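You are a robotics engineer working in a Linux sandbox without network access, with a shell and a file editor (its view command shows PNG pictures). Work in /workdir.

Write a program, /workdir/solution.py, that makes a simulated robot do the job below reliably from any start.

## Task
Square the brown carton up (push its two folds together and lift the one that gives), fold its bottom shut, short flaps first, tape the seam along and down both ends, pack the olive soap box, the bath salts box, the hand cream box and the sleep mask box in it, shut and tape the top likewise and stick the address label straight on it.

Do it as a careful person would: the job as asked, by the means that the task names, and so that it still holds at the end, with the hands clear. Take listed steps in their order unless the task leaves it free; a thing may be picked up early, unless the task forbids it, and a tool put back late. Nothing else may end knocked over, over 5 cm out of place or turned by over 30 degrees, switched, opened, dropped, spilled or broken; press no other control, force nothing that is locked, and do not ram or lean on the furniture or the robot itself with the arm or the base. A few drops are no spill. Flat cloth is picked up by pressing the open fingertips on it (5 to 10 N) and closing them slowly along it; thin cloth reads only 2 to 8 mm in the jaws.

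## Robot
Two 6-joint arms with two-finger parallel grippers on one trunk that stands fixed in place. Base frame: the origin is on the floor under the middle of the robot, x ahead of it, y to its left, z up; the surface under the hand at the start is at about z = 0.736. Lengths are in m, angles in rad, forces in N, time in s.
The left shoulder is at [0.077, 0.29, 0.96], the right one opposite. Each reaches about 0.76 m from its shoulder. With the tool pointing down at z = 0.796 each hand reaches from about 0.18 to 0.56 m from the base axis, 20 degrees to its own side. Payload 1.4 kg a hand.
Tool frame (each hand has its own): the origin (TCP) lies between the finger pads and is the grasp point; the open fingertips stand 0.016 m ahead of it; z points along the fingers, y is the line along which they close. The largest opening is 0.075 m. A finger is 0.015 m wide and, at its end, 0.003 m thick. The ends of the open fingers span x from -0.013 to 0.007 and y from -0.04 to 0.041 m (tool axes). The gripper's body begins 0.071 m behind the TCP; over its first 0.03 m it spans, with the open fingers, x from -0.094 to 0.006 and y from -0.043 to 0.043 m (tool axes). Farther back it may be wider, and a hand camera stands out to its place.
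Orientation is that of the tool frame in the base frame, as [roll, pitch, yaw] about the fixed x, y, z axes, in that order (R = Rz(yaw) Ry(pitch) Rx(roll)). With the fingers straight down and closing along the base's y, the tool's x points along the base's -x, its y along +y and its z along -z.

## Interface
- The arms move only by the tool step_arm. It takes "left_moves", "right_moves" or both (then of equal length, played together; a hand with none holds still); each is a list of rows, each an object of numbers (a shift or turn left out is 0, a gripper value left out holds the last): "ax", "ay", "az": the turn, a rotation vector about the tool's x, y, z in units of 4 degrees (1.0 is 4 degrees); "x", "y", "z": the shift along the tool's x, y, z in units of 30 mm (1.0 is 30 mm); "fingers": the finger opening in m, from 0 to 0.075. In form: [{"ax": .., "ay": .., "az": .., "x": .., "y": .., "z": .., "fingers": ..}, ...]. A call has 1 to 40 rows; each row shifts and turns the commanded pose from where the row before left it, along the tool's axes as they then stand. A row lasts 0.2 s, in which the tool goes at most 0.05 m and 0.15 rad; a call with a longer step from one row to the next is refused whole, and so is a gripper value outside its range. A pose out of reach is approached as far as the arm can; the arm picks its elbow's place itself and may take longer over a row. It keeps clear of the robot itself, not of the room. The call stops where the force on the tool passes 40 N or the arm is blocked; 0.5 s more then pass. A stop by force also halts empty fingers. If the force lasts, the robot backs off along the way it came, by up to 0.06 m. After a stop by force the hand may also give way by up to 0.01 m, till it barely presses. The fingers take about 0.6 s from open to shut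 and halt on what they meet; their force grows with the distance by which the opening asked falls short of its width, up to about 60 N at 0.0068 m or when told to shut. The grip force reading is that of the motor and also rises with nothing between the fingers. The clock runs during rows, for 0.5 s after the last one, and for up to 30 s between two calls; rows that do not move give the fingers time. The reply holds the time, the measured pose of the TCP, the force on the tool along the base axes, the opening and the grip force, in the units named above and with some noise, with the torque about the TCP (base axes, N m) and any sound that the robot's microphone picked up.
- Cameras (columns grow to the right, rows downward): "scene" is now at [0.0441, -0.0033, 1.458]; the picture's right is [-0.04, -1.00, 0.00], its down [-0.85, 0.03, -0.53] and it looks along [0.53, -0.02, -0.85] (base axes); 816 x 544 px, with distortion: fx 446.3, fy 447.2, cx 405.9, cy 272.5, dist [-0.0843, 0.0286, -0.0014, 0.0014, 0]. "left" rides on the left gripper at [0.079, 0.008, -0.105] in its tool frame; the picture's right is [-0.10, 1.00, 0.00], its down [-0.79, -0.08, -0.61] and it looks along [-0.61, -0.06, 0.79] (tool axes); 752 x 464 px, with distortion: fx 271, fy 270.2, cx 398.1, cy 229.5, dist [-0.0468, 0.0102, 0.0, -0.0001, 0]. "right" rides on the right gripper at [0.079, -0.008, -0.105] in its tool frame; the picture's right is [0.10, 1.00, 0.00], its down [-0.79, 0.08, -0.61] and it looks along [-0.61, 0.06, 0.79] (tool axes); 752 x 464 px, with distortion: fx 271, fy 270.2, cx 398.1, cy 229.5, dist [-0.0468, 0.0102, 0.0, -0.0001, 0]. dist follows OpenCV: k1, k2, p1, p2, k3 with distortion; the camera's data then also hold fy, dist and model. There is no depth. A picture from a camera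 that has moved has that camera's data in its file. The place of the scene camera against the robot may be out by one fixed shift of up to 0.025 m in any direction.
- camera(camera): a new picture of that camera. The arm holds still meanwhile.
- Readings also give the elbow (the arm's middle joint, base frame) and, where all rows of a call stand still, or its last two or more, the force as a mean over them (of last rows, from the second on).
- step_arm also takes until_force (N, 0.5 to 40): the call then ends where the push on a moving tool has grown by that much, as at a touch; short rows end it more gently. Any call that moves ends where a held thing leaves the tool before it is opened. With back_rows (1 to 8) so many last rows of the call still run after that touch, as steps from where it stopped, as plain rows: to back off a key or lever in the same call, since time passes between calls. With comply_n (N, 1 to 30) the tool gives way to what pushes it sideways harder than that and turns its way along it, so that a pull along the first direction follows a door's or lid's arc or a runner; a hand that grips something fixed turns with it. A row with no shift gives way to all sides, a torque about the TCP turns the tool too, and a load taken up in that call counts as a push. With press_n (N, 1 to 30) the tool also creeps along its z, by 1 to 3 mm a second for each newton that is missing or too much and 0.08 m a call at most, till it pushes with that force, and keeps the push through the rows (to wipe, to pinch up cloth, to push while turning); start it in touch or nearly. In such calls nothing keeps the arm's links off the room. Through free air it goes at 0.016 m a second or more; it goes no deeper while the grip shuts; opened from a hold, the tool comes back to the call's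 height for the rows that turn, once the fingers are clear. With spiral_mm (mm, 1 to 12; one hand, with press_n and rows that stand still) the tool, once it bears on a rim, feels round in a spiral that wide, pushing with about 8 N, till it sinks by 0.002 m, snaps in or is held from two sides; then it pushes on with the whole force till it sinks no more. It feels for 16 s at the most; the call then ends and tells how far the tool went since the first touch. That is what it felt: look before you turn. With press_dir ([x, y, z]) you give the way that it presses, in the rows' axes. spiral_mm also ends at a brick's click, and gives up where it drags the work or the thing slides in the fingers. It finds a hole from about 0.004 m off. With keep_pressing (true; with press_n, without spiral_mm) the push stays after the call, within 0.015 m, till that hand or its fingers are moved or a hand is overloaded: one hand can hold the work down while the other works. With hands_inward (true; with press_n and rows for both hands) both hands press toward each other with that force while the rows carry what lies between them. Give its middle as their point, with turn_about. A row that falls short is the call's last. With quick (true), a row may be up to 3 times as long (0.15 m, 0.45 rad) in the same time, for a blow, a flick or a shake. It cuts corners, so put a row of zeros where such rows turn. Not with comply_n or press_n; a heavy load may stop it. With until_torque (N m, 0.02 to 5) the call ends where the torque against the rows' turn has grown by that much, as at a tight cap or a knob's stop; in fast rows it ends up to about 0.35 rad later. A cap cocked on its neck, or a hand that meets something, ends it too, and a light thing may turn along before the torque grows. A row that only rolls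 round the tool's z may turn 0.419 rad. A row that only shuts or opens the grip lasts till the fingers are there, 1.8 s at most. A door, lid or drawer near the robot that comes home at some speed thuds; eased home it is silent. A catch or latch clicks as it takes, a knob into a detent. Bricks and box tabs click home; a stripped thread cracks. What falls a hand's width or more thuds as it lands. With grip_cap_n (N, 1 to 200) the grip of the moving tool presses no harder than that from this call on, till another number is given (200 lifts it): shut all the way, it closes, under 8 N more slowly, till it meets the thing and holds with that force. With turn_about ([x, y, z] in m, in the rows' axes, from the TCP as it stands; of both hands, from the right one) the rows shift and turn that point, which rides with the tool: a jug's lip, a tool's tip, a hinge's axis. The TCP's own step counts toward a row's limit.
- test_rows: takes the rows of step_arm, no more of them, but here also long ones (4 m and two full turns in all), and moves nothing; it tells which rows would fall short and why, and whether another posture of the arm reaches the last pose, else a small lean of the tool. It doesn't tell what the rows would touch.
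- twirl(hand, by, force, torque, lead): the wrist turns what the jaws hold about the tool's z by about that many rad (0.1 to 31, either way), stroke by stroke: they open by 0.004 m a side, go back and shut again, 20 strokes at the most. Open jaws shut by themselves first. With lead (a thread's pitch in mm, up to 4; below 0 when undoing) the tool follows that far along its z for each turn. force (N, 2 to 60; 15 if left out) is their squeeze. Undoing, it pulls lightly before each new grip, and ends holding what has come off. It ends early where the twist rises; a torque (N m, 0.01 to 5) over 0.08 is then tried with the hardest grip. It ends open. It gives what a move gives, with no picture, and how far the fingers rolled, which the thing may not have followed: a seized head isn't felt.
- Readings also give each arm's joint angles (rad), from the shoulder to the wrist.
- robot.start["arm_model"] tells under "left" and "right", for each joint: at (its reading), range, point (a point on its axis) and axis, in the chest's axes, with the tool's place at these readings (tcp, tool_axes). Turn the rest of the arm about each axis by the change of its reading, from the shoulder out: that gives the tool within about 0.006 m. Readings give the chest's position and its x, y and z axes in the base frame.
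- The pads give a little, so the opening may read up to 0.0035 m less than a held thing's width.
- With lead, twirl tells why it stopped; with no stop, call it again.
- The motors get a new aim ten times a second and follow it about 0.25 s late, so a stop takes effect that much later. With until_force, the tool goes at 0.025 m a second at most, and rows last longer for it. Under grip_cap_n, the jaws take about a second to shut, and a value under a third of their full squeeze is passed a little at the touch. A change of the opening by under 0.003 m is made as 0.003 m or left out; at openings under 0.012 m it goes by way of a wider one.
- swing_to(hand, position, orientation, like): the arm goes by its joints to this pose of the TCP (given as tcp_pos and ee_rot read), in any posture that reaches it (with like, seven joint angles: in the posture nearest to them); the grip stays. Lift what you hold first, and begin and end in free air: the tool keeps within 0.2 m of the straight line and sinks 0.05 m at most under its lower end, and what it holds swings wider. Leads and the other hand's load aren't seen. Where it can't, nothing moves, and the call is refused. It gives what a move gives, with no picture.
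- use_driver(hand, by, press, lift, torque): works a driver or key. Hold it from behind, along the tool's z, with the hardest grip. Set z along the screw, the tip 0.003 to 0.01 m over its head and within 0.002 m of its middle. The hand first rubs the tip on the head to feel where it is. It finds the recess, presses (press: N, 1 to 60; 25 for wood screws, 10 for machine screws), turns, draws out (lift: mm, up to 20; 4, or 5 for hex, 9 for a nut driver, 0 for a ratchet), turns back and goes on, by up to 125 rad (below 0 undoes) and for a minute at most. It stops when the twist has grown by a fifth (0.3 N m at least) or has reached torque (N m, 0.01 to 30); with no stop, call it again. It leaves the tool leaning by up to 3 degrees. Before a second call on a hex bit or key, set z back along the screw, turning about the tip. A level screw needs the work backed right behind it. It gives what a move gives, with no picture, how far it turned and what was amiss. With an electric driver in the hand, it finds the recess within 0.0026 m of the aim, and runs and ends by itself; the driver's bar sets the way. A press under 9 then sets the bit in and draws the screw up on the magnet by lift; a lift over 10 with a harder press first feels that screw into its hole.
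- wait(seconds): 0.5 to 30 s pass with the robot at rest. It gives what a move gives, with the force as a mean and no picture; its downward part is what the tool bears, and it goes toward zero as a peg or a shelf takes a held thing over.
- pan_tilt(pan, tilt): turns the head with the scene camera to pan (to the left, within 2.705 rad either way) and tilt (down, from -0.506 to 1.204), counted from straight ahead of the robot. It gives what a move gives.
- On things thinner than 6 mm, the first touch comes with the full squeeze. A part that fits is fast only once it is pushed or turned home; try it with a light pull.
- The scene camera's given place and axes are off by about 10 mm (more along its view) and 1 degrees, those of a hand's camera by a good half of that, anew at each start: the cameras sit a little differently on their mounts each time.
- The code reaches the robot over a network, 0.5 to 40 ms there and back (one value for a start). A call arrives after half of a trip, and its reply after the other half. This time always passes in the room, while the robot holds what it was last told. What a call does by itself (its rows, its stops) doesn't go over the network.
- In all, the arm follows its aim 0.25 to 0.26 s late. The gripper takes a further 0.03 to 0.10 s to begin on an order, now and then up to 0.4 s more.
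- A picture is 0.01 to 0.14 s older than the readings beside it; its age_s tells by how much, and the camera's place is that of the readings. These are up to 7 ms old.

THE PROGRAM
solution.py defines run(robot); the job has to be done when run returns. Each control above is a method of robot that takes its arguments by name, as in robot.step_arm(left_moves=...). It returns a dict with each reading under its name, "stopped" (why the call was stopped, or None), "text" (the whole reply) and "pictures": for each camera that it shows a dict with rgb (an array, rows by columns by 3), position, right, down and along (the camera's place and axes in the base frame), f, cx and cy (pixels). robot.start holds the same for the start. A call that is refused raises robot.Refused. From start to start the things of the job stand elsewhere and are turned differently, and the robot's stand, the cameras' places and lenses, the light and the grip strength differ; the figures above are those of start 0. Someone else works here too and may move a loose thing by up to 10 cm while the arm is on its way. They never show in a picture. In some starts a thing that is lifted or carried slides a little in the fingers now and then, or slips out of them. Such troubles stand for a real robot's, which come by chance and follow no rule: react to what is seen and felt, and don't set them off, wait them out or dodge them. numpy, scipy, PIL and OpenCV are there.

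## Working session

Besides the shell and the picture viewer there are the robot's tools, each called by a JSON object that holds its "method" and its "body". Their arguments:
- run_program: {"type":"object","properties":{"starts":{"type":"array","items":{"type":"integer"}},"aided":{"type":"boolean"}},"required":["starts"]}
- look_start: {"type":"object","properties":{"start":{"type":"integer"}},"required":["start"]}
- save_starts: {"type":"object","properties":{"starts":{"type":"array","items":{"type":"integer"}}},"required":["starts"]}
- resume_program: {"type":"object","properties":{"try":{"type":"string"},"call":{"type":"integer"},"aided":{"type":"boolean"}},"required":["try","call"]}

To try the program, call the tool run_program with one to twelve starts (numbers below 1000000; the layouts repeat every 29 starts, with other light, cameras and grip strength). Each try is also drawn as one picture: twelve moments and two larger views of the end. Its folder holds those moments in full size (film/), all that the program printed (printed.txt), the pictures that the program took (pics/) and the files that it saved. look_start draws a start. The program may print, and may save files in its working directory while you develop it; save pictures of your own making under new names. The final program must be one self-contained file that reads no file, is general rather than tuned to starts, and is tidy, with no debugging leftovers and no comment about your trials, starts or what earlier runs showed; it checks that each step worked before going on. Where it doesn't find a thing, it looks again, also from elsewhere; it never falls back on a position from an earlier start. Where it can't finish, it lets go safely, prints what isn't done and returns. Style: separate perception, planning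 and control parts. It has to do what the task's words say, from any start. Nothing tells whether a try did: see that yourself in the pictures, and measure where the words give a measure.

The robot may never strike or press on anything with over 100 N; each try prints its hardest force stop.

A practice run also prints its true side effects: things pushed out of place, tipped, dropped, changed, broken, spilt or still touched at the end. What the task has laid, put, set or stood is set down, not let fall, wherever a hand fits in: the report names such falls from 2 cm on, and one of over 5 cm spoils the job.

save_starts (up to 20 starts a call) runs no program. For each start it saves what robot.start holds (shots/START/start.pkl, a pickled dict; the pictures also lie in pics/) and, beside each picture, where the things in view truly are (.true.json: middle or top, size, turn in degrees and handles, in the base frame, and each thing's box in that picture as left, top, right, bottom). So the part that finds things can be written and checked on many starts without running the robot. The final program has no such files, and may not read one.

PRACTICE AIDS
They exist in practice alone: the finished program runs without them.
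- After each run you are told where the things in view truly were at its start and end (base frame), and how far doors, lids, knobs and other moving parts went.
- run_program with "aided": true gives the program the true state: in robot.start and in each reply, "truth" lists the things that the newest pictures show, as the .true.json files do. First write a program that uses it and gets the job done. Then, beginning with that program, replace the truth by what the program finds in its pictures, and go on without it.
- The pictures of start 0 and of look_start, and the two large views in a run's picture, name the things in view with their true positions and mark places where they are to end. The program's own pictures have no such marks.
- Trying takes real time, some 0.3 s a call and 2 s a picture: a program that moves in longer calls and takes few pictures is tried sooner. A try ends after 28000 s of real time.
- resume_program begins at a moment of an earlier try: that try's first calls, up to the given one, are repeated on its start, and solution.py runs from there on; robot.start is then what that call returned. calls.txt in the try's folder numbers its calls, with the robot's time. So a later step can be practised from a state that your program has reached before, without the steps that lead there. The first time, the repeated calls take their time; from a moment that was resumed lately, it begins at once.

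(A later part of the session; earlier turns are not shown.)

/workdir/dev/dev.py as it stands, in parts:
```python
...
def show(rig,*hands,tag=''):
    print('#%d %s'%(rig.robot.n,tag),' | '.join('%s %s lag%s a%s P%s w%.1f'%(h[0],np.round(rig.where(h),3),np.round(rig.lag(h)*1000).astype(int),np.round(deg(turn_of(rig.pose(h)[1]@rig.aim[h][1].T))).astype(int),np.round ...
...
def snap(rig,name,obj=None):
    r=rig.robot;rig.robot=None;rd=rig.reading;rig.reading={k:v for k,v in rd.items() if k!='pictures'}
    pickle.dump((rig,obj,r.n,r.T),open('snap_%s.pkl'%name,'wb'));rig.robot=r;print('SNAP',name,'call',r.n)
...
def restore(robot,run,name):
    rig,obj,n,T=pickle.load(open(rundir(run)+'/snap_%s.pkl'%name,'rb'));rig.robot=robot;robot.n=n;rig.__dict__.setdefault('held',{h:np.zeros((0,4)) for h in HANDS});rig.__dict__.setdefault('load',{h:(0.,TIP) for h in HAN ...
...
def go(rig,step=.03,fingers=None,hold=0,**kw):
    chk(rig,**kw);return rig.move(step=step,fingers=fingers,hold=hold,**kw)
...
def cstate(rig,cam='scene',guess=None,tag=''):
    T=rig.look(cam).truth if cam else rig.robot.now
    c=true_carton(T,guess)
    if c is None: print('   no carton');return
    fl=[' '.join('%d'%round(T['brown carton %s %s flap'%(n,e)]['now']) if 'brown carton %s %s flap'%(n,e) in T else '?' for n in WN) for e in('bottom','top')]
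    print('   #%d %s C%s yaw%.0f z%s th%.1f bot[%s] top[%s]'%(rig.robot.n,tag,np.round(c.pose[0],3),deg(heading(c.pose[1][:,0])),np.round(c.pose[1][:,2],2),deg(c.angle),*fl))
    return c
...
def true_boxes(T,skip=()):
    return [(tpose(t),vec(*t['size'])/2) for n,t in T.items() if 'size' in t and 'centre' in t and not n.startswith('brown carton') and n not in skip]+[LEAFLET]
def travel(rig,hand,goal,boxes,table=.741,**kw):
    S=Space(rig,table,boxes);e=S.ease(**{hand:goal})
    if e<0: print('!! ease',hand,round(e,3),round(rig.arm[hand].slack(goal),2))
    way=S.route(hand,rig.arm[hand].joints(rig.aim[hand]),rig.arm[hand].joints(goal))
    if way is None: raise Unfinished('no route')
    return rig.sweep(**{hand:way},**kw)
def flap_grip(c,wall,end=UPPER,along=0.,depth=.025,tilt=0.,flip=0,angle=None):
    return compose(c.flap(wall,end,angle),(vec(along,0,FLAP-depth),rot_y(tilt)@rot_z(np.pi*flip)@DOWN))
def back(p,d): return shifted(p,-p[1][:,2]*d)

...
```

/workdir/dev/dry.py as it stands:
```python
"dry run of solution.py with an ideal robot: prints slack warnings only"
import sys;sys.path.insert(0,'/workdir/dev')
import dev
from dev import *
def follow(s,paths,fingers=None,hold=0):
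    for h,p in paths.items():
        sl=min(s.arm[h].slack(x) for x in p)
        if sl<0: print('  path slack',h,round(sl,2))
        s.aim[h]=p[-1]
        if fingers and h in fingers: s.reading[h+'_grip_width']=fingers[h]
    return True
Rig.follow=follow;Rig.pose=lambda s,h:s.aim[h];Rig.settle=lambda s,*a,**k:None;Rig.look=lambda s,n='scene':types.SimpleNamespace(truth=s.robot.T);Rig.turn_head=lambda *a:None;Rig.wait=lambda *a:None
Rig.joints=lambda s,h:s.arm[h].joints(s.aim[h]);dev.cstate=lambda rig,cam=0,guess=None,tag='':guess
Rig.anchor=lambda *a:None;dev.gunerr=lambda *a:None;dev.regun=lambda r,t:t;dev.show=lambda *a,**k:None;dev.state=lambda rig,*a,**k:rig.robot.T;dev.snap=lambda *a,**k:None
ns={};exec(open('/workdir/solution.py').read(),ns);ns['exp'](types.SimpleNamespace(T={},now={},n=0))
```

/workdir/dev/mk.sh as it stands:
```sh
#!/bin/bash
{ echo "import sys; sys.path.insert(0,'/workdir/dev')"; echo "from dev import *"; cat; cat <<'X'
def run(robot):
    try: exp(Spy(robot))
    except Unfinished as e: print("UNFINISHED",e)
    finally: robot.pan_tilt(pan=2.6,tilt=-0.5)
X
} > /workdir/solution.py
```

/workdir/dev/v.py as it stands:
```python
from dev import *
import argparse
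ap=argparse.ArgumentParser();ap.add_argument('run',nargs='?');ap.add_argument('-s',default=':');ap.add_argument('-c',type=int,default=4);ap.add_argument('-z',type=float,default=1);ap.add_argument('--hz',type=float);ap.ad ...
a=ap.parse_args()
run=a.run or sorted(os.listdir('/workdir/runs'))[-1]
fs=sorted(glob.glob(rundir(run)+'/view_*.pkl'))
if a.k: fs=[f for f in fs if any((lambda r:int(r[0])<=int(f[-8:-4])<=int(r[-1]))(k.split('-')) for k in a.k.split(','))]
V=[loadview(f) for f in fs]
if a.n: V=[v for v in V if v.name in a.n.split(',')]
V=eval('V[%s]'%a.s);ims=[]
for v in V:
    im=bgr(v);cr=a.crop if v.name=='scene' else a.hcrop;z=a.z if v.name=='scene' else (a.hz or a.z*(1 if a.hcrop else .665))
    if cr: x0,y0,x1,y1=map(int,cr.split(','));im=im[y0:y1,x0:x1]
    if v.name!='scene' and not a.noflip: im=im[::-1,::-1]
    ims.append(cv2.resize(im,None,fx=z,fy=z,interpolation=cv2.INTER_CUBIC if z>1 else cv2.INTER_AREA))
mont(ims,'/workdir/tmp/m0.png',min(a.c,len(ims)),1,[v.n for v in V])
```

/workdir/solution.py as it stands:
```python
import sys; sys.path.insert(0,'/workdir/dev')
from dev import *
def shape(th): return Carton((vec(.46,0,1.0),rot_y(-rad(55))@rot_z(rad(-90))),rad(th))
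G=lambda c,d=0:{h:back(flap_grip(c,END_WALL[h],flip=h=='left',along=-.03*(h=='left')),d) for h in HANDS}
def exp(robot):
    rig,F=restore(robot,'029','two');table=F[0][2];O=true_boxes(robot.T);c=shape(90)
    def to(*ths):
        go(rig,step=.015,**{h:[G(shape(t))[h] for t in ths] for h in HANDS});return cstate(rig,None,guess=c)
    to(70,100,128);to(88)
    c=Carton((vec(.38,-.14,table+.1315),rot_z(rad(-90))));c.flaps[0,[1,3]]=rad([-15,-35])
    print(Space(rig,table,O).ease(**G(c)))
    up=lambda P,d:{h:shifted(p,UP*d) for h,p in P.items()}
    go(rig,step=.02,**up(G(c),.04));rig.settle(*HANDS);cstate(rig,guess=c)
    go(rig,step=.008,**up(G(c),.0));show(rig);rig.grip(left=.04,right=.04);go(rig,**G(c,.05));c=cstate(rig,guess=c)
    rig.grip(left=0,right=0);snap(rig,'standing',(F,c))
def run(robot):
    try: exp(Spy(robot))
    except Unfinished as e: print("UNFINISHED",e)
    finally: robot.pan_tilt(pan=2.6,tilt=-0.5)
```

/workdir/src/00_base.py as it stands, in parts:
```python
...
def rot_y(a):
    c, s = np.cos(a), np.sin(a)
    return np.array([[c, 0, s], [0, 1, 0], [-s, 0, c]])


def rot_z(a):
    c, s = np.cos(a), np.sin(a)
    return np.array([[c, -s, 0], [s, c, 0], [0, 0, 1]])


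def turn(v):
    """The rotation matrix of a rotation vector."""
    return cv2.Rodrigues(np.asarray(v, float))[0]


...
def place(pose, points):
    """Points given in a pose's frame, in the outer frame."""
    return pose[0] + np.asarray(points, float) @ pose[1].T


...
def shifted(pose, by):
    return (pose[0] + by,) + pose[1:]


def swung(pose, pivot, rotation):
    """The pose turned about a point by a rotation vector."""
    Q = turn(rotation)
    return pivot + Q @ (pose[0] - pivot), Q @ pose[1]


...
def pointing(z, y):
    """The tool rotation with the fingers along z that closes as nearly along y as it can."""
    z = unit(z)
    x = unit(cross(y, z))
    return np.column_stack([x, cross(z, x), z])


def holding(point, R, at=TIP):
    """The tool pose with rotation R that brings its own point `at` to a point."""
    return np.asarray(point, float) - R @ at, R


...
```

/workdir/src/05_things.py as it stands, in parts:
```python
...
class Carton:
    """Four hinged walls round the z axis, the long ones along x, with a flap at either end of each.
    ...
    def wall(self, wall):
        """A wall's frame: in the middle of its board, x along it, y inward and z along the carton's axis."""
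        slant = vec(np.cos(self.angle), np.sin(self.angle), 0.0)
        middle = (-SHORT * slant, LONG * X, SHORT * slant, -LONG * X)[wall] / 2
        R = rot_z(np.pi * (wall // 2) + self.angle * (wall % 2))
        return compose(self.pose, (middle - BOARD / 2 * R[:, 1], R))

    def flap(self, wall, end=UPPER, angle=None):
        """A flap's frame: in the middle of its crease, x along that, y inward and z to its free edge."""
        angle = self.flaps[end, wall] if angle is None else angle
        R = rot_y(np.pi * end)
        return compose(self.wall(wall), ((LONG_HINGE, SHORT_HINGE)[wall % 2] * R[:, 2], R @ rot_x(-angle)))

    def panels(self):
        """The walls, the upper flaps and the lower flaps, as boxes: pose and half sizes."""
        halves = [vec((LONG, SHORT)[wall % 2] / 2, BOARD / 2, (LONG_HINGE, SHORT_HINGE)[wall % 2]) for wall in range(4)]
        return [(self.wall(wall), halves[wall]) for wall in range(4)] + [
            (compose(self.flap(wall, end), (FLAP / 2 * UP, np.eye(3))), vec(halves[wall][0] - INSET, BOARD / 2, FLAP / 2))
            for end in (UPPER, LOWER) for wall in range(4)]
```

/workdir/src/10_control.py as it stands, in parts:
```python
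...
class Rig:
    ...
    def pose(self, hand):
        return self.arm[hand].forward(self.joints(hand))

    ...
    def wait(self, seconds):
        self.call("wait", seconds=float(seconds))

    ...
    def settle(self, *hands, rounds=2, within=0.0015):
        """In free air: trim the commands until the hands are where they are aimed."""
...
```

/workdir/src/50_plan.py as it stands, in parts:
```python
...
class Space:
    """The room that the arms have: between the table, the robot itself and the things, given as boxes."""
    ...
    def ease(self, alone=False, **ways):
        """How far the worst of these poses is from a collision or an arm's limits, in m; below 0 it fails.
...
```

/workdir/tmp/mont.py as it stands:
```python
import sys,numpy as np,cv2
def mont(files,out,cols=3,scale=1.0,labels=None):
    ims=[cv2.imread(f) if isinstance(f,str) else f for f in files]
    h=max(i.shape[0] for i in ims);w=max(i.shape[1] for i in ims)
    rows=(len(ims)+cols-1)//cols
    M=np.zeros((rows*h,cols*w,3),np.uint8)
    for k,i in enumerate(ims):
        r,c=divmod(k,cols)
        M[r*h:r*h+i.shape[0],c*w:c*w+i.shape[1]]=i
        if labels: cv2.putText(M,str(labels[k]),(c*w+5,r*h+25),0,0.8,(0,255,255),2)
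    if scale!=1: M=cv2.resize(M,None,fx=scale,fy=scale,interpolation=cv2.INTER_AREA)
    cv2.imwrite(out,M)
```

View /workdir/tmp/m0.png

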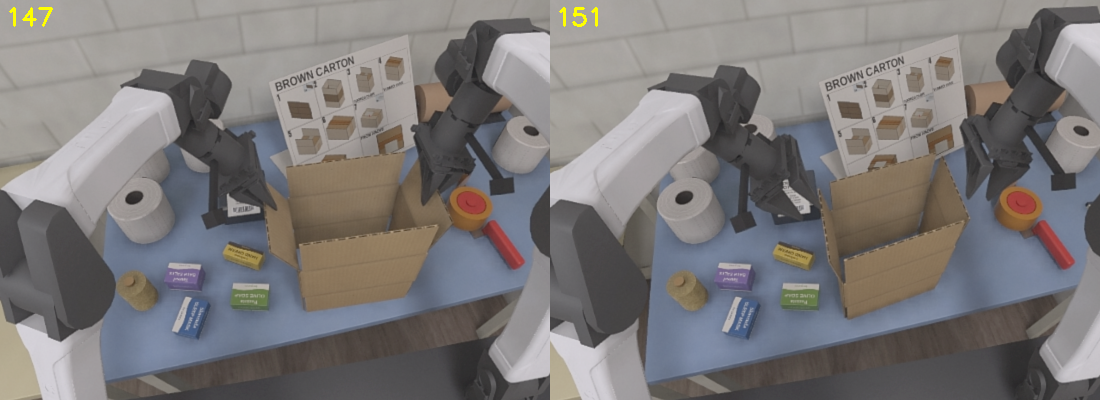

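```bash
cd /workdir && cat >> dev/dev.py <<'E'
def on_flap(c,wall,a,r,R,along=0.,off=.004,end=UPPER):
    return holding(place(c.flap(wall,end,a),(along,-BOARD/2-off,r)),R,vec(0,0,.012))
E
dev/mk.sh <<'E'
def exp(robot):
    rig,(F,c)=restore(robot,'030','standing');table=F[0][2];O=true_boxes(robot.T)
    R={}
    for h in HANDS:
        W=c.wall(END_WALL[h])[1];R[h]=pointing(W[:,1]*np.tan(rad(40))-UP+c.pose[1][:,1]*.25,-W[:,0])
        print(np.round(R[h][:,0],2))
    P=lambda a,r=.05:{h:on_flap(c,END_WALL[h],rad(a),r,R[h]) for h in HANDS}
    S=Space(rig,table,O)
    print([round(S.ease(**P(a)),3) for a in (-35,0,45,90,125)])
    for h in HANDS: travel(rig,h,P(-40,.06)[h],O+c.panels())
    rig.settle(*HANDS)
    def to(*A):
        go(rig,step=.01,**{h:[P(a)[h] for a in A] for h in HANDS});show(rig);return cstate(rig,None,guess=c)
    cstate(rig,guess=c)
    to(-10,10,30);to(50,70);to(90);cstate(rig,guess=c);to(60,30,10);rig.wait(5);c=cstate(rig,guess=c)
    to(30,60,90,110,125);cstate(rig,guess=c);to(90,60,30);rig.wait(5);c=cstate(rig,guess=c)
    snap(rig,'short',(F,c))
E
python3 dev/dry.py
```

```text
[ 0.    0.78 -0.62]
[-0.   -0.75 -0.66]
[np.float64(0.048), np.float64(0.052), np.float64(0.067), np.float64(0.042), np.float64(0.054)]
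```

{"method": "resume_program", "body": {"try": "030_start14", "call": 152, "aided": true}}

```text
start 14: the program ran to its end; ended at 352 s after 18 calls; force stops 0; side effects: none; picture: runs/031_start14/film.png
truly, at the start (base frame, m): brown carton middle [0.415, -0.135, 0.743], turned -92.0 degrees; olive soap box middle [0.365, 0.076, 0.757], turned 79.0 degrees; brown carton inside top [0.371, -0.133, 0.824], turned -92.0 degrees; bath salts box middle [0.437, 0.221, 0.763], turned 77.0 degrees; hand cream box middle [0.474, 0.082, 0.757], turned 60.0 degrees; sleep mask box middle [0.337, 0.208, 0.755], turned 159.0 degrees; address label middle [0.608, 0.067, 0.816], turned -90.0 degrees; brown carton left bottom flap middle [0.329, -0.101, 0.749], turned to 0.0 degrees (shut 90.0, open 0.0); brown carton front bottom flap middle [0.324, -0.131, 0.743], turned to 0.0 degrees (shut 90.0, open 0.0); brown carton left wall middle [0.416, -0.104, 0.749], turned to 2.0 degrees (shut 90.0, open 0.0); brown carton back bottom flap middle [0.318, -0.291, 0.752], turned to 0.0 degrees (shut 90.0, open 0.0); brown carton back wall middle [0.409, -0.294, 0.752], turned to 178.0 degrees (shut 90.0, open 0.0); brown carton left top flap middle [0.504, -0.108, 0.749], turned to 0.0 degrees (shut 90.0, open 0.0); twine spool middle [0.407, 0.32, 0.786], turned -87.0 degrees; brown carton front top flap middle [0.507, -0.138, 0.743], turned to 0.0 degrees (shut 90.0, open 0.0); brown carton back top flap middle [0.5, -0.298, 0.752], turned to 0.0 degrees (shut 90.0, open 0.0)
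truly, at the end (base frame, m): brown carton middle [0.488, -0.204, 0.841], turned 45.0 degrees; olive soap box middle [0.365, 0.076, 0.757], turned 79.0 degrees; brown carton inside top [0.476, -0.147, 0.767], turned 45.0 degrees; bath salts box middle [0.437, 0.221, 0.763], turned 77.0 degrees; hand cream box middle [0.474, 0.082, 0.757], turned 60.0 degrees; sleep mask box middle [0.337, 0.208, 0.755], turned 159.0 degrees; address label middle [0.608, 0.067, 0.816], turned -90.0 degrees; brown carton front bottom flap middle [0.423, -0.14, 0.845], turned to -1.0 degrees (shut 90.0, open 0.0); brown carton front top flap middle [0.554, -0.267, 0.837], turned to 0.6 degrees (shut 90.0, open 0.0); brown carton right wall middle [0.613, -0.076, 0.859], turned to 40.9 degrees (shut 90.0, open 0.0); brown carton right top flap middle [0.676, -0.137, 0.857], turned to -1.0 degrees (shut 90.0, open 0.0); brown carton right bottom flap middle [0.551, -0.015, 0.865], turned to -2.7 degrees (shut 90.0, open 0.0); brown carton back wall middle [0.594, -0.092, 0.788], turned to 139.1 degrees (shut 90.0, open 0.0); brown carton back top flap middle [0.659, -0.155, 0.785], turned to 1.2 degrees (shut 90.0, open 0.0); brown carton left bottom flap middle [0.405, -0.16, 0.769], turned to -6.3 degrees (shut 90.0, open 0.0); brown carton left wall middle [0.469, -0.219, 0.769], turned to 40.9 degrees (shut 90.0, open 0.0)
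truly, parts that move: brown carton left bottom flap turns from 90 (shut) to 0 (open) degrees: 0 at the start, -33.2 to 1.5 on the way, -6.3 at the end; brown carton front bottom flap turns from 90 (shut) to 0 (open) degrees: 0 at the start, -1.2 to 3 on the way, -1 at the end; brown carton left wall turns from 90 (shut) to 0 (open) degrees: 2 at the start, 2 to 129.1 on the way, 40.9 at the end; brown carton back bottom flap turns from 90 (shut) to 0 (open) degrees: 0 at the start, 0 to 0 on the way, -0 at the end; brown carton back wall turns from 90 (shut) to 0 (open) degrees: 178 at the start, 50.9 to 178 on the way, 139.1 at the end; brown carton left top flap turns from 90 (shut) to 0 (open) degrees: 0 at the start, -0.1 to 0 on the way, -0.1 at the end; brown carton front top flap turns from 90 (shut) to 0 (open) degrees: 0 at the start, 0 to 0.6 on the way, 0.6 at the end; brown carton back top flap turns from 90 (shut) to 0 (open) degrees: 0 at the start, 0 to 1.3 on the way, 1.2 at the end
[ 0.    0.78 -0.62]
[-0.   -0.75 -0.66]
[np.float64(0.048), np.float64(0.052), np.float64(0.067), np.float64(0.042), np.float64(0.054)]
   #157  C[ 0.402 -0.124  0.872] yaw-79 z[-0.  0.  1.] th78.9 bot[0 -5 0 -12] top[? 0 ? 0]
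#158  l [ 0.385 -0.031  0.967] lag[4 6 4] a[0 0 1] P[ 0 -1 -1] w0.0 | r [ 0.428 -0.219  0.96 ] lag[ 4 -7 -3] a[-2  0 -1] P[ 0  1 -1] w0.0
   #158  C[ 0.445 -0.126  0.872] yaw-54 z[0. 0. 1.] th52.3 bot[0 -3 0 1] top[? 0 ? 0]
#159  l [ 0.384 -0.058  0.943] lag[2 3 4] a[0 0 1] P[0 0 0] w0.0 | r [ 0.425 -0.191  0.938] lag[ 2 -4 -1] a[-1  0 -1] P[ 0  1 -1] w0.0
   #159  C[ 0.471 -0.139  0.873] yaw-35 z[-0. -0.  1.] th46.1 bot[1 -3 0 -6] top[1 ? ? 0]
#160  l [ 0.387 -0.066  0.933] lag[ 5  1 11] a[-1 -1  1] P[ 0  0 -1] w0.0 | r [ 0.426 -0.185  0.921] lag[ 2 -4 -1] a[-1  0 -1] P[ 0  1 -1] w0.0
   #160  C[ 0.478 -0.137  0.872] yaw-32 z[-0. -0.  1.] th45.9 bot[3 -3 0 -3] top[1 ? ? 0]
   #161  C[ 0.478 -0.137  0.872] yaw-32 z[-0. -0.  1.] th45.9 bot[3 -3 0 -3] top[1 ? ? 0]
#162  l [ 0.384 -0.017  0.969] lag[2 2 3] a[0 0 1] P[0 0 0] w0.0 | r [ 0.422 -0.232  0.962] lag[-2 -3 -4] a[-1  1  0] P[0 0 0] w0.0
   #162  C[ 0.476 -0.132  0.872] yaw-32 z[-0. -0.  1.] th51.6 bot[2 -3 0 -6] top[1 ? ? 0]
   #164  C[ 0.476 -0.132  0.872] yaw-32 z[-0. -0.  1.] th51.6 bot[2 -3 0 -6] top[1 ? ? 0]
#165  l [ 0.395 -0.114  0.889] lag[-2  3 -3] a[1 1 0] P[0 0 1] w0.0 | r [ 0.556 -0.148  0.891] lag[ 0  0 -1] a[0 0 0] P[0 0 0] w0.0
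   #165  C[ 0.544 -0.148  0.829] yaw40 z[-0.66  0.73  0.19] th42.2 bot[-1 -3 0 -7] top[1 -1 ? ?]
   #166  C[ 0.544 -0.148  0.826] yaw41 z[-0.67  0.73  0.14] th42.7 bot[-1 -3 ? -7] top[1 -1 1 ?]
#167  l [ 0.392 -0.092  0.965] lag[3 2 2] a[0 0 1] P[0 0 0] w0.0 | r [ 0.564 -0.173  0.958] lag[ 0 -2 -5] a[-1  0  0] P[0 0 0] w0.0
   #167  C[ 0.541 -0.148  0.814] yaw45 z[-0.72  0.7   0.04] th40.9 bot[-1 -3 ? -6] top[1 -1 1 ?]
   #169  C[ 0.541 -0.148  0.814] yaw45 z[-0.72  0.7   0.04] th40.9 bot[-1 -3 ? -6] top[1 -1 1 ?]
SNAP short call 169
```

```bash
cd /workdir && python3 dev/v.py -c 3 --crop 250,40,650,360
```

```text
(no output)
```

View /workdir/tmp/m0.png

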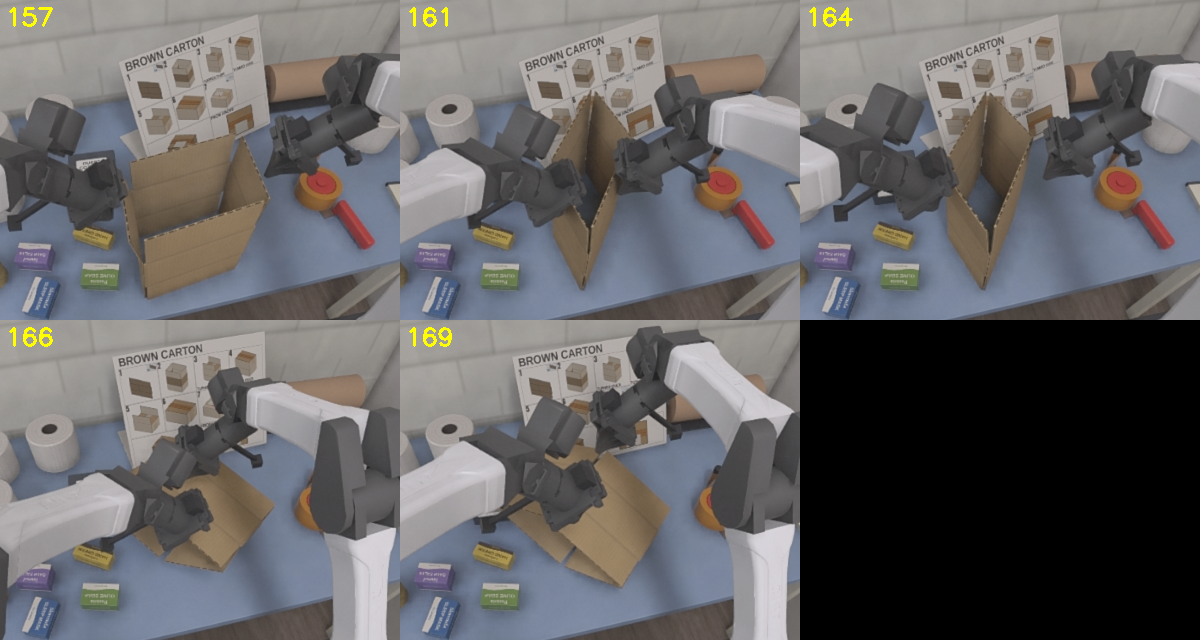

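```bash
cd /workdir && dev/mk.sh <<'E'
def shape(th): return Carton((vec(.46,0,1.0),rot_y(-rad(55))@rot_z(rad(-90))),rad(th))
G=lambda c,d=0:{h:back(flap_grip(c,END_WALL[h],flip=h=='left',along=-.03*(h=='left')),d) for h in HANDS}
def exp(robot):
    rig,F=restore(robot,'029','two');table=F[0][2];O=true_boxes(robot.T);c=shape(90)
    def to(*ths):
        go(rig,step=.015,**{h:[G(shape(t))[h] for t in ths] for h in HANDS});return cstate(rig,None,guess=c)
    to(70,100,138);to(88)
    c=Carton((vec(.38,-.14,table+.1315),rot_z(rad(-90))));c.flaps[0,[1,3]]=rad([-15,-35])
    up=lambda P,d:{h:shifted(p,UP*d) for h,p in P.items()}
    go(rig,step=.02,**up(G(c),.02));rig.settle(*HANDS)
    go(rig,step=.008,**up(G(c),-.003));show(rig);c=cstate(rig,guess=c);snap(rig,'down',(F,c))
    R={h:rig.aim[h][1] for h in HANDS};c.angle=SQUARE
    def P(h,a,w,r=.045):
        out=-np.sign(R[h][:,1]@c.wall(END_WALL[h])[1][:,1])
        return holding(place(c.flap(END_WALL[h],UPPER,rad(a)),(-.03*(h=='left'),-BOARD/2,r)),R[h],vec(0,out*w/2,.016))
    def to(A,w):
        go(rig,step=.006,fingers=dict(left=w,right=w),**{h:[P(h,a,w) for a in A] for h in HANDS});show(rig);return cstate(rig,None,guess=c)
    to([-10],.025);to([10],.05);to([30],.05);cstate(rig,guess=c);to([50],.05);to([70],.05);to([90],.05);cstate(rig,guess=c);to([110,125],.05)
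    c=cstate(rig,guess=c);snap(rig,'short',(F,c))
    go(rig,step=.01,**up(rig.aim,.09));rig.wait(3);cstate(rig,guess=c)
E
python3 dev/dry.py
```

```text
(no output)
```

{"method": "resume_program", "body": {"try": "029_start14", "call": 141, "aided": true}}

```text
start 14: the program ran to its end; ended at 329 s after 21 calls; force stops 0; side effects: supply carton left bottom is still touched; supply carton right bottom is still touched; picture: runs/032_start14/film.png
truly, at the start (base frame, m): brown carton middle [0.415, -0.135, 0.743], turned -92.0 degrees; olive soap box middle [0.365, 0.076, 0.757], turned 79.0 degrees; brown carton inside top [0.371, -0.133, 0.824], turned -92.0 degrees; bath salts box middle [0.437, 0.221, 0.763], turned 77.0 degrees; hand cream box middle [0.474, 0.082, 0.757], turned 60.0 degrees; sleep mask box middle [0.337, 0.208, 0.755], turned 159.0 degrees; address label middle [0.608, 0.067, 0.816], turned -90.0 degrees; brown carton left bottom flap middle [0.329, -0.101, 0.749], turned to 0.0 degrees (shut 90.0, open 0.0); brown carton front bottom flap middle [0.324, -0.131, 0.743], turned to 0.0 degrees (shut 90.0, open 0.0); brown carton left wall middle [0.416, -0.104, 0.749], turned to 2.0 degrees (shut 90.0, open 0.0); brown carton back bottom flap middle [0.318, -0.291, 0.752], turned to 0.0 degrees (shut 90.0, open 0.0); brown carton back wall middle [0.409, -0.294, 0.752], turned to 178.0 degrees (shut 90.0, open 0.0); brown carton left top flap middle [0.504, -0.108, 0.749], turned to 0.0 degrees (shut 90.0, open 0.0); twine spool middle [0.407, 0.32, 0.786], turned -87.0 degrees; brown carton front top flap middle [0.507, -0.138, 0.743], turned to 0.0 degrees (shut 90.0, open 0.0); brown carton back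 top flap middle [0.5, -0.298, 0.752], turned to 0.0 degrees (shut 90.0, open 0.0)
truly, at the end (base frame, m): brown carton middle [0.318, -0.12, 0.872], turned -64.0 degrees; brown carton inside top [0.391, -0.084, 0.917], turned -64.0 degrees; hand cream box middle [0.474, 0.082, 0.757], turned 60.0 degrees; address label middle [0.608, 0.067, 0.817], turned -90.0 degrees; brown carton right bottom flap middle [0.444, -0.243, 0.96], turned to 5.2 degrees (shut 90.0, open 0.0); brown carton left bottom flap middle [0.346, -0.048, 0.96], turned to 4.1 degrees (shut 90.0, open 0.0); brown carton back bottom flap middle [0.473, -0.171, 0.964], turned to -2.0 degrees (shut 90.0, open 0.0); brown carton front bottom flap middle [0.317, -0.121, 0.964], turned to -1.4 degrees (shut 90.0, open 0.0); brown carton right wall middle [0.443, -0.246, 0.872], turned to 44.2 degrees (shut 90.0, open 0.0); brown carton left wall middle [0.347, -0.045, 0.872], turned to 44.2 degrees (shut 90.0, open 0.0); brown carton back wall middle [0.472, -0.172, 0.872], turned to 135.8 degrees (shut 90.0, open 0.0); brown carton right top flap middle [0.443, -0.246, 0.785], turned to 0.2 degrees (shut 90.0, open 0.0); brown carton left top flap middle [0.347, -0.045, 0.785], turned to -0.1 degrees (shut 90.0, open 0.0); brown carton back top flap middle [0.472, -0.172, 0.781], turned to -0.3 degrees (shut 90.0, open 0.0); brown carton front top flap middle [0.317, -0.12, 0.781], turned to -1.0 degrees (shut 90.0, open 0.0); label feeder middle [0.634, 0.067, 0.778], turned -90.0 degrees
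truly, parts that move: brown carton left bottom flap turns from 90 (shut) to 0 (open) degrees: 0 at the start, -36.4 to 11 on the way, 4.1 at the end; brown carton front bottom flap turns from 90 (shut) to 0 (open) degrees: 0 at the start, -6.4 to 0.1 on the way, -1.4 at the end; brown carton left wall turns from 90 (shut) to 0 (open) degrees: 2 at the start, 2 to 135 on the way, 44.2 at the end; brown carton back bottom flap turns from 90 (shut) to 0 (open) degrees: 0 at the start, -12 to 0 on the way, -2 at the end; brown carton back wall turns from 90 (shut) to 0 (open) degrees: 178 at the start, 45 to 178 on the way, 135.8 at the end; brown carton left top flap turns from 90 (shut) to 0 (open) degrees: 0 at the start, -0.1 to 0 on the way, -0.1 at the end; brown carton front top flap turns from 90 (shut) to 0 (open) degrees: 0 at the start, -1 to 0 on the way, -1 at the end; brown carton back top flap turns from 90 (shut) to 0 (open) degrees: 0 at the start, -0.3 to 2.1 on the way, -0.3 at the end
   #142  C[ 0.467 -0.002  1.005] yaw-91 z[-0.84  0.03  0.54] th135.0 bot[0 0 0 2] top[? 0 ? 0]
   #143  C[ 0.467 -0.004  1.002] yaw-95 z[-0.82  0.04  0.58] th94.4 bot[0 0 0 1] top[? 0 ? 0]
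#147  l [ 0.41  -0.012  0.958] lag[ 0 -7 10] a[-4  0 -1] P[ 0 -1 -3] w3.7 | r [ 0.381 -0.273  0.956] lag[  1 -10   2] a[-2  0  0] P[ 0  4 -2] w2.6
   #148  C[ 0.384 -0.151  0.872] yaw-90 z[-0.  0.  1.] th89.2 bot[0 -12 0 -36] top[? 0 ? 0]
SNAP down call 148
#149  l [ 0.41 -0.04  0.97] lag[-4 -1  0] a[-1  1  0] P[0 0 0] w24.4 | r [ 0.383 -0.254  0.971] lag[-1  7  5] a[2 0 1] P[ 0  1 -1] w24.8
   #149  C[ 0.396 -0.148  0.872] yaw-84 z[-0.  0.  1.] th80.6 bot[0 -4 0 -10] top[? 0 ? 0]
#150  l [ 0.41  -0.06   0.975] lag[-4  6 -3] a[0 2 1] P[ 0 -2  0] w49.6 | r [ 0.382 -0.23   0.972] lag[-1  3  2] a[1 0 0] P[0 1 0] w50.0
   #150  C[ 0.396 -0.145  0.873] yaw-84 z[-0.  0.  1.] th66.7 bot[0 1 0 -3] top[? 0 ? 0]
#151  l [ 0.409 -0.068  0.975] lag[-4 12  2] a[1 2 1] P[ 0 -4 -2] w50.0 | r [ 0.382 -0.224  0.969] lag[-1 -6  3] a[-1  0  0] P[ 0  3 -1] w50.0
   #151  C[ 0.397 -0.145  0.872] yaw-84 z[-0. -0.  1.] th64.7 bot[-1 6 0 7] top[? 0 ? 0]
   #152  C[ 0.397 -0.145  0.872] yaw-84 z[-0. -0.  1.] th64.7 bot[-1 6 0 7] top[? 0 ? 0]
#153  l [ 0.413 -0.083  0.968] lag[ 0 10  4] a[1 1 1] P[ 0 -4 -2] w50.0 | r [ 0.381 -0.215  0.958] lag[-3 -9  2] a[-2  0  0] P[0 4 0] w50.0
   #153  C[ 0.386 -0.141  0.872] yaw-78 z[ 0. -0.  1.] th51.8 bot[-4 7 -3 10] top[? 0 ? 0]
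#154  l [ 0.416 -0.087  0.966] lag[ 3 14 16] a[0 0 1] P[ 0 -6 -4] w50.0 | r [ 0.38  -0.21   0.949] lag[ -3 -12   6] a[-2  0 -1] P[ 0  5 -3] w50.0
   #154  C[ 0.389 -0.141  0.872] yaw-77 z[-0. -0.  1.] th48.7 bot[-5 10 -5 10] top[? 0 0 ?]
#155  l [ 0.423 -0.092  0.962] lag[ 9 12 27] a[-2 -1  1] P[-1 -7 -6] w50.0 | r [ 0.383 -0.206  0.94 ] lag[ -1 -12  12] a[-2 -1 -1] P[ 0  5 -6] w50.0
   #155  C[ 0.392 -0.14   0.872] yaw-77 z[ 0. -0.  1.] th44.9 bot[-6 17 -11 11] top[? 0 0 ?]
   #156  C[ 0.392 -0.14   0.872] yaw-77 z[ 0. -0.  1.] th44.9 bot[-6 17 -11 11] top[? 0 0 ?]
#157  l [ 0.428 -0.093  0.959] lag[15  5 50] a[-5 -4  0] P[ -1  -9 -10] w50.3 | r [ 0.386 -0.206  0.934] lag[ 2 -5 32] a[-1 -3 -1] P[  0   7 -15] w50.0
   #157  C[ 0.395 -0.139  0.872] yaw-77 z[ 0. -0.  1.] th44.4 bot[-6 17 -12 11] top[? 0 2 ?]
   #158  C[ 0.395 -0.139  0.872] yaw-77 z[ 0. -0.  1.] th44.4 bot[-6 17 -12 11] top[? 0 2 ?]
SNAP short call 158
   #161  C[ 0.395 -0.146  0.872] yaw-64 z[-0. -0.  1.] th44.2 bot[-1 5 -2 4] top[? 0 ? 0]
```

```bash
cd /workdir && python3 dev/v.py -c 3 --crop 250,40,650,360
```

```text
(no output)
```

View /workdir/tmp/m0.png

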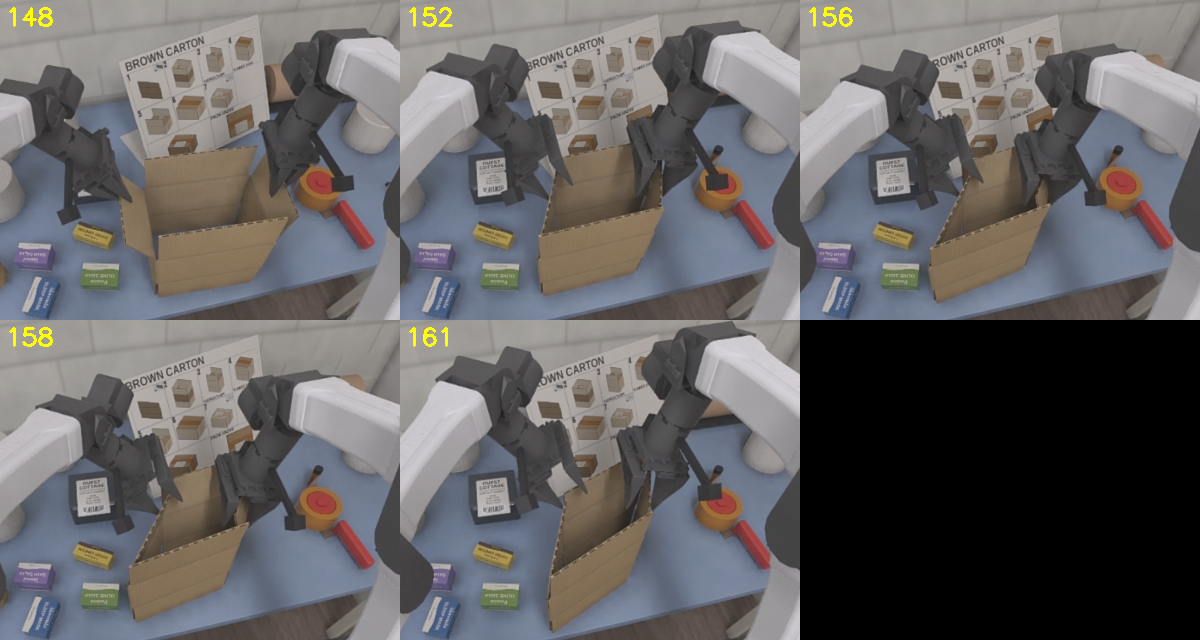

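```bash
cd /workdir && dev/mk.sh <<'E'
def exp(robot):
    rig,(F,c)=restore(robot,'032','down');table=F[0][2];O=true_boxes(robot.T);c.angle=SQUARE
    h='right';cr=c.flap(RIGHT,UPPER,0);A0=rig.aim[h]
    go(rig,step=.012,right=[swung(A0,cr[0],-cr[1][:,0]*rad(a)) for a in (10,20,30,40)]);show(rig);cstate(rig,guess=c)
    R=rig.aim[h][1]
    def P(a,w,lean,r=.05):
        Q=turn(cr[1][:,0]*rad(lean))@R
        out=-np.sign(Q[:,1]@cr[1][:,1])
        return holding(place(c.flap(RIGHT,UPPER,rad(a)),(0,-BOARD/2,r)),Q,vec(0,out*w/2,.016))
    def to(a,w,lean,r=.05):
        go(rig,step=.008,fingers=dict(right=w),right=P(a,w,lean,r));show(rig);return cstate(rig,None,guess=c)
    to(35,.02,5,.042);to(50,.045,15,.045);cstate(rig,guess=c);to(70,.05,25);to(90,.05,30);cstate(rig,guess=c);snap(rig,'one',(F,c))
    to(40,.05,30);to(15,.05,30);to(50,.05,30);to(90,.05,30);rig.wait(30);to(40,.05,30);to(15,.05,30);to(50,.05,30);to(90,.05,30);to(125,.05,40);cstate(rig,guess=c)
    to(90,.05,30);to(60,.05,30);to(30,.05,30);rig.wait(20);cstate(rig,guess=c)
E
python3 dev/dry.py
```

```text
(no output)
```

{"method": "resume_program", "body": {"try": "032_start14", "call": 148, "aided": true}}

```text
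start 14: the program ran to its end; ended at 390 s after 25 calls; force stops 0; side effects: supply carton left bottom is still touched; picture: runs/033_start14/film.png
truly, at the start (base frame, m): brown carton middle [0.415, -0.135, 0.743], turned -92.0 degrees; olive soap box middle [0.365, 0.076, 0.757], turned 79.0 degrees; brown carton inside top [0.371, -0.133, 0.824], turned -92.0 degrees; bath salts box middle [0.437, 0.221, 0.763], turned 77.0 degrees; hand cream box middle [0.474, 0.082, 0.757], turned 60.0 degrees; sleep mask box middle [0.337, 0.208, 0.755], turned 159.0 degrees; address label middle [0.608, 0.067, 0.816], turned -90.0 degrees; brown carton left bottom flap middle [0.329, -0.101, 0.749], turned to 0.0 degrees (shut 90.0, open 0.0); brown carton front bottom flap middle [0.324, -0.131, 0.743], turned to 0.0 degrees (shut 90.0, open 0.0); brown carton left wall middle [0.416, -0.104, 0.749], turned to 2.0 degrees (shut 90.0, open 0.0); brown carton back bottom flap middle [0.318, -0.291, 0.752], turned to 0.0 degrees (shut 90.0, open 0.0); brown carton back wall middle [0.409, -0.294, 0.752], turned to 178.0 degrees (shut 90.0, open 0.0); brown carton left top flap middle [0.504, -0.108, 0.749], turned to 0.0 degrees (shut 90.0, open 0.0); twine spool middle [0.407, 0.32, 0.786], turned -87.0 degrees; brown carton front top flap middle [0.507, -0.138, 0.743], turned to 0.0 degrees (shut 90.0, open 0.0); brown carton back top flap middle [0.5, -0.298, 0.752], turned to 0.0 degrees (shut 90.0, open 0.0)
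truly, at the end (base frame, m): brown carton middle [0.318, -0.152, 0.873], turned -84.0 degrees; brown carton inside top [0.399, -0.143, 0.917], turned -84.0 degrees; hand cream box middle [0.474, 0.082, 0.757], turned 60.0 degrees; sleep mask box middle [0.337, 0.208, 0.755], turned 159.0 degrees; address label middle [0.608, 0.067, 0.817], turned -90.0 degrees; brown carton left bottom flap middle [0.387, -0.013, 0.952], turned to -36.9 degrees (shut 90.0, open 0.0); brown carton right bottom flap middle [0.411, -0.229, 0.945], turned to 50.3 degrees (shut 90.0, open 0.0); brown carton front bottom flap middle [0.318, -0.152, 0.964], turned to 0.1 degrees (shut 90.0, open 0.0); brown carton left wall middle [0.387, -0.037, 0.872], turned to 85.8 degrees (shut 90.0, open 0.0); brown carton back bottom flap middle [0.483, -0.145, 0.964], turned to -1.4 degrees (shut 90.0, open 0.0); brown carton right wall middle [0.412, -0.26, 0.873], turned to 85.8 degrees (shut 90.0, open 0.0); brown carton back wall middle [0.482, -0.145, 0.873], turned to 94.2 degrees (shut 90.0, open 0.0); brown carton left top flap middle [0.387, -0.037, 0.785], turned to -0.1 degrees (shut 90.0, open 0.0); brown carton right top flap middle [0.412, -0.26, 0.785], turned to 0.2 degrees (shut 90.0, open 0.0); brown carton front top flap middle [0.319, -0.152, 0.781], turned to 0.8 degrees (shut 90.0, open 0.0); brown carton back top flap middle [0.481, -0.145, 0.781], turned to 1.3 degrees (shut 90.0, open 0.0)
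truly, parts that move: brown carton left bottom flap turns from 90 (shut) to 0 (open) degrees: 0 at the start, -37.5 to 1.8 on the way, -36.9 at the end; brown carton front bottom flap turns from 90 (shut) to 0 (open) degrees: 0 at the start, 0 to 0.1 on the way, 0.1 at the end; brown carton left wall turns from 90 (shut) to 0 (open) degrees: 2 at the start, 2 to 135 on the way, 85.8 at the end; brown carton back bottom flap turns from 90 (shut) to 0 (open) degrees: 0 at the start, -7.6 to 0 on the way, -1.4 at the end; brown carton back wall turns from 90 (shut) to 0 (open) degrees: 178 at the start, 45 to 178 on the way, 94.2 at the end; brown carton left top flap turns from 90 (shut) to 0 (open) degrees: 0 at the start, -0.1 to 0 on the way, -0.1 at the end; brown carton front top flap turns from 90 (shut) to 0 (open) degrees: 0 at the start, 0 to 0.8 on the way, 0.8 at the end; brown carton back top flap turns from 90 (shut) to 0 (open) degrees: 0 at the start, 0 to 1.3 on the way, 1.3 at the end
] lag[ 0 -4 10] a[-3  1  0] P[ 0 -1 -3] w3.3 | r [ 0.381 -0.2    0.962] lag[-2  1  7] a[1 0 0] P[ 0  1 -2] w50.3
   #159  C[ 0.395 -0.148  0.873] yaw-85 z[-0.  0.  1.] th84.8 bot[0 43 -2 -37] top[? 0 ? 0]
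#160  l [ 0.41  -0.01   0.958] lag[ 0 -5 10] a[-4  1  0] P[ 0 -1 -3] w3.3 | r [ 0.38  -0.188  0.944] lag[-3  0 21] a[ 1 -1  0] P[ 0  3 -9] w50.3
   #160  C[ 0.395 -0.148  0.872] yaw-85 z[ 0. -0.  1.] th85.0 bot[0 66 -6 -37] top[? 0 ? 0]
#162  l [ 0.41  -0.01   0.957] lag[ 0 -5 10] a[-4  1  0] P[ 0 -1 -3] w3.3 | r [ 0.38  -0.202  0.965] lag[-3  5  5] a[2 0 1] P[0 1 0] w50.3
   #162  C[ 0.395 -0.148  0.872] yaw-85 z[-0.  0.  1.] th85.4 bot[0 42 -2 -37] top[? 0 ? 0]
#163  l [ 0.41  -0.01   0.957] lag[ 0 -5 10] a[-4  1  0] P[ 0 -1 -3] w3.3 | r [ 0.381 -0.218  0.975] lag[-2  9  5] a[2 0 1] P[ 0  0 -1] w50.3
   #163  C[ 0.397 -0.148  0.873] yaw-84 z[0. 0. 1.] th84.4 bot[0 39 -2 -37] top[? 0 ? 0]
#164  l [ 0.41  -0.01   0.957] lag[ 0 -5 10] a[-4  1  0] P[ 0 -1 -3] w3.3 | r [ 0.381 -0.197  0.963] lag[-2  4  8] a[ 2 -1  0] P[ 0  1 -2] w50.3
   #164  C[ 0.397 -0.148  0.872] yaw-84 z[-0.  0.  1.] th84.5 bot[0 46 -2 -38] top[? 0 ? 0]
#165  l [ 0.41  -0.01   0.957] lag[ 0 -5 10] a[-4  1  0] P[ 0 -1 -3] w3.3 | r [ 0.38  -0.183  0.943] lag[-4  5 20] a[ 2 -1  0] P[ 0  2 -8] w50.3
   #165  C[ 0.397 -0.148  0.872] yaw-84 z[ 0. -0.  1.] th85.0 bot[0 69 -8 -37] top[? 0 ? 0]
#166  l [ 0.411 -0.01   0.957] lag[ 1 -5 10] a[-3  1  0] P[ 0 -1 -3] w3.3 | r [ 0.376 -0.185  0.92 ] lag[-7 12 21] a[ 3 -1  1] P[ 1  1 -6] w50.3
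   #166  C[ 0.397 -0.149  0.872] yaw-85 z[-0. -0.  1.] th87.6 bot[0 100 -1 -37] top[1 0 ? ?]
   #167  C[ 0.397 -0.149  0.872] yaw-85 z[-0. -0.  1.] th87.6 bot[0 100 -1 -37] top[1 0 ? ?]
#168  l [ 0.411 -0.01   0.957] lag[ 1 -5 10] a[-3  1  0] P[ 0 -1 -3] w3.3 | r [ 0.379 -0.182  0.931] lag[-5  7  8] a[2 0 1] P[ 0  1 -2] w50.3
   #168  C[ 0.397 -0.149  0.872] yaw-85 z[-0. -0.  1.] th87.6 bot[0 83 -1 -37] top[1 0 ? ?]
#169  l [ 0.411 -0.01   0.957] lag[ 1 -5 10] a[-3  1  0] P[ 0 -1 -3] w3.3 | r [ 0.381 -0.19   0.952] lag[-3  6  5] a[2 0 1] P[ 0  1 -1] w50.3
   #169  C[ 0.398 -0.149  0.872] yaw-85 z[-0. -0.  1.] th87.1 bot[0 61 -1 -37] top[? 0 ? 0]
#170  l [ 0.41  -0.01   0.957] lag[ 0 -5 10] a[-3  1  0] P[ 0 -1 -3] w3.3 | r [ 0.382 -0.209  0.969] lag[-2  5  4] a[2 0 1] P[ 0  1 -1] w50.3
   #170  C[ 0.4   -0.149  0.872] yaw-84 z[ 0. -0.  1.] th85.8 bot[0 50 -1 -37] top[? 0 ? 0]
   #172  C[ 0.4   -0.149  0.873] yaw-84 z[0. 0. 1.] th85.8 bot[0 50 -1 -37] top[? 0 ? 0]
```

```bash
cd /workdir && python3 dev/v.py -c 3 --crop 250,40,650,360
```

```text
(no output)
```

View /workdir/tmp/m0.png

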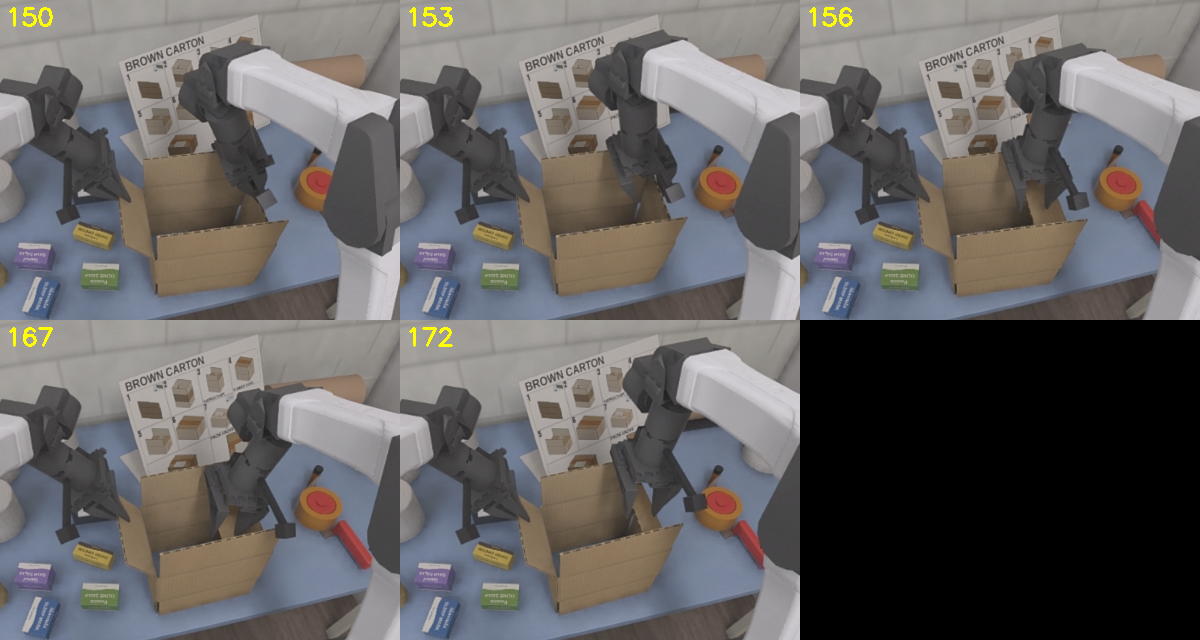

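```bash
cd /workdir && head -18 runs/033*/printed.txt | sed 's/l \[.*| r/r/'
```

```text
#149  r [ 0.375 -0.246  0.956] lag[-5 -6 11] a[0 1 0] P[ 0  2 -2] w2.6
   #150  C[ 0.381 -0.15   0.874] yaw-92 z[0.   0.01 1.  ] th91.0 bot[0 25 0 -36] top[? 0 ? 0]
#151  r [ 0.377 -0.239  0.959] lag[-6 -8  8] a[-1  1  1] P[ 0  3 -1] w20.0
   #151  C[ 0.383 -0.148  0.875] yaw-91 z[0.   0.02 1.  ] th90.6 bot[0 19 0 -35] top[? 0 ? 0]
#152  r [ 0.377 -0.225  0.958] lag[ -6 -17  13] a[-3  1  1] P[ 0  4 -4] w45.1
   #152  C[ 0.384 -0.149  0.875] yaw-91 z[0.   0.02 1.  ] th90.7 bot[0 20 0 -36] top[? 0 ? 0]
   #153  C[ 0.384 -0.149  0.875] yaw-91 z[0.   0.02 1.  ] th90.7 bot[0 20 0 -36] top[? 0 ? 0]
#154  r [ 0.376 -0.212  0.952] lag[ -8 -20  14] a[-4  0  1] P[ 0  6 -5] w50.7
   #154  C[ 0.383 -0.148  0.872] yaw-91 z[ 0. -0.  1.] th90.6 bot[0 36 0 -37] top[? 0 ? 0]
#155  r [ 0.376 -0.198  0.939] lag[ -8 -10  15] a[-2  0  1] P[ 0  5 -6] w50.7
   #155  C[ 0.383 -0.148  0.872] yaw-91 z[0. 0. 1.] th90.6 bot[0 66 0 -37] top[? 0 ? 0]
   #156  C[ 0.383 -0.148  0.872] yaw-91 z[0. 0. 1.] th90.6 bot[0 66 0 -37] top[? 0 ? 0]
SNAP one call 156
#157  r [ 0.381 -0.204  0.968] lag[-2  3  7] a[1 0 1] P[ 0  2 -2] w50.3
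   #157  C[ 0.387 -0.148  0.873] yaw-89 z[0. 0. 1.] th88.9 bot[0 38 0 -37] top[? 0 ? 0]
#158  r [ 0.381 -0.218  0.975] lag[-2  9  5] a[2 0 1] P[ 0  0 -1] w50.3
   #158  C[ 0.395 -0.148  0.873] yaw-85 z[0. 0. 1.] th84.8 bot[0 32 0 -37] top[? 0 ? 0]
#159  r [ 0.381 -0.2    0.962] lag[-2  1  7] a[1 0 0] P[ 0  1 -2] w50.3
```

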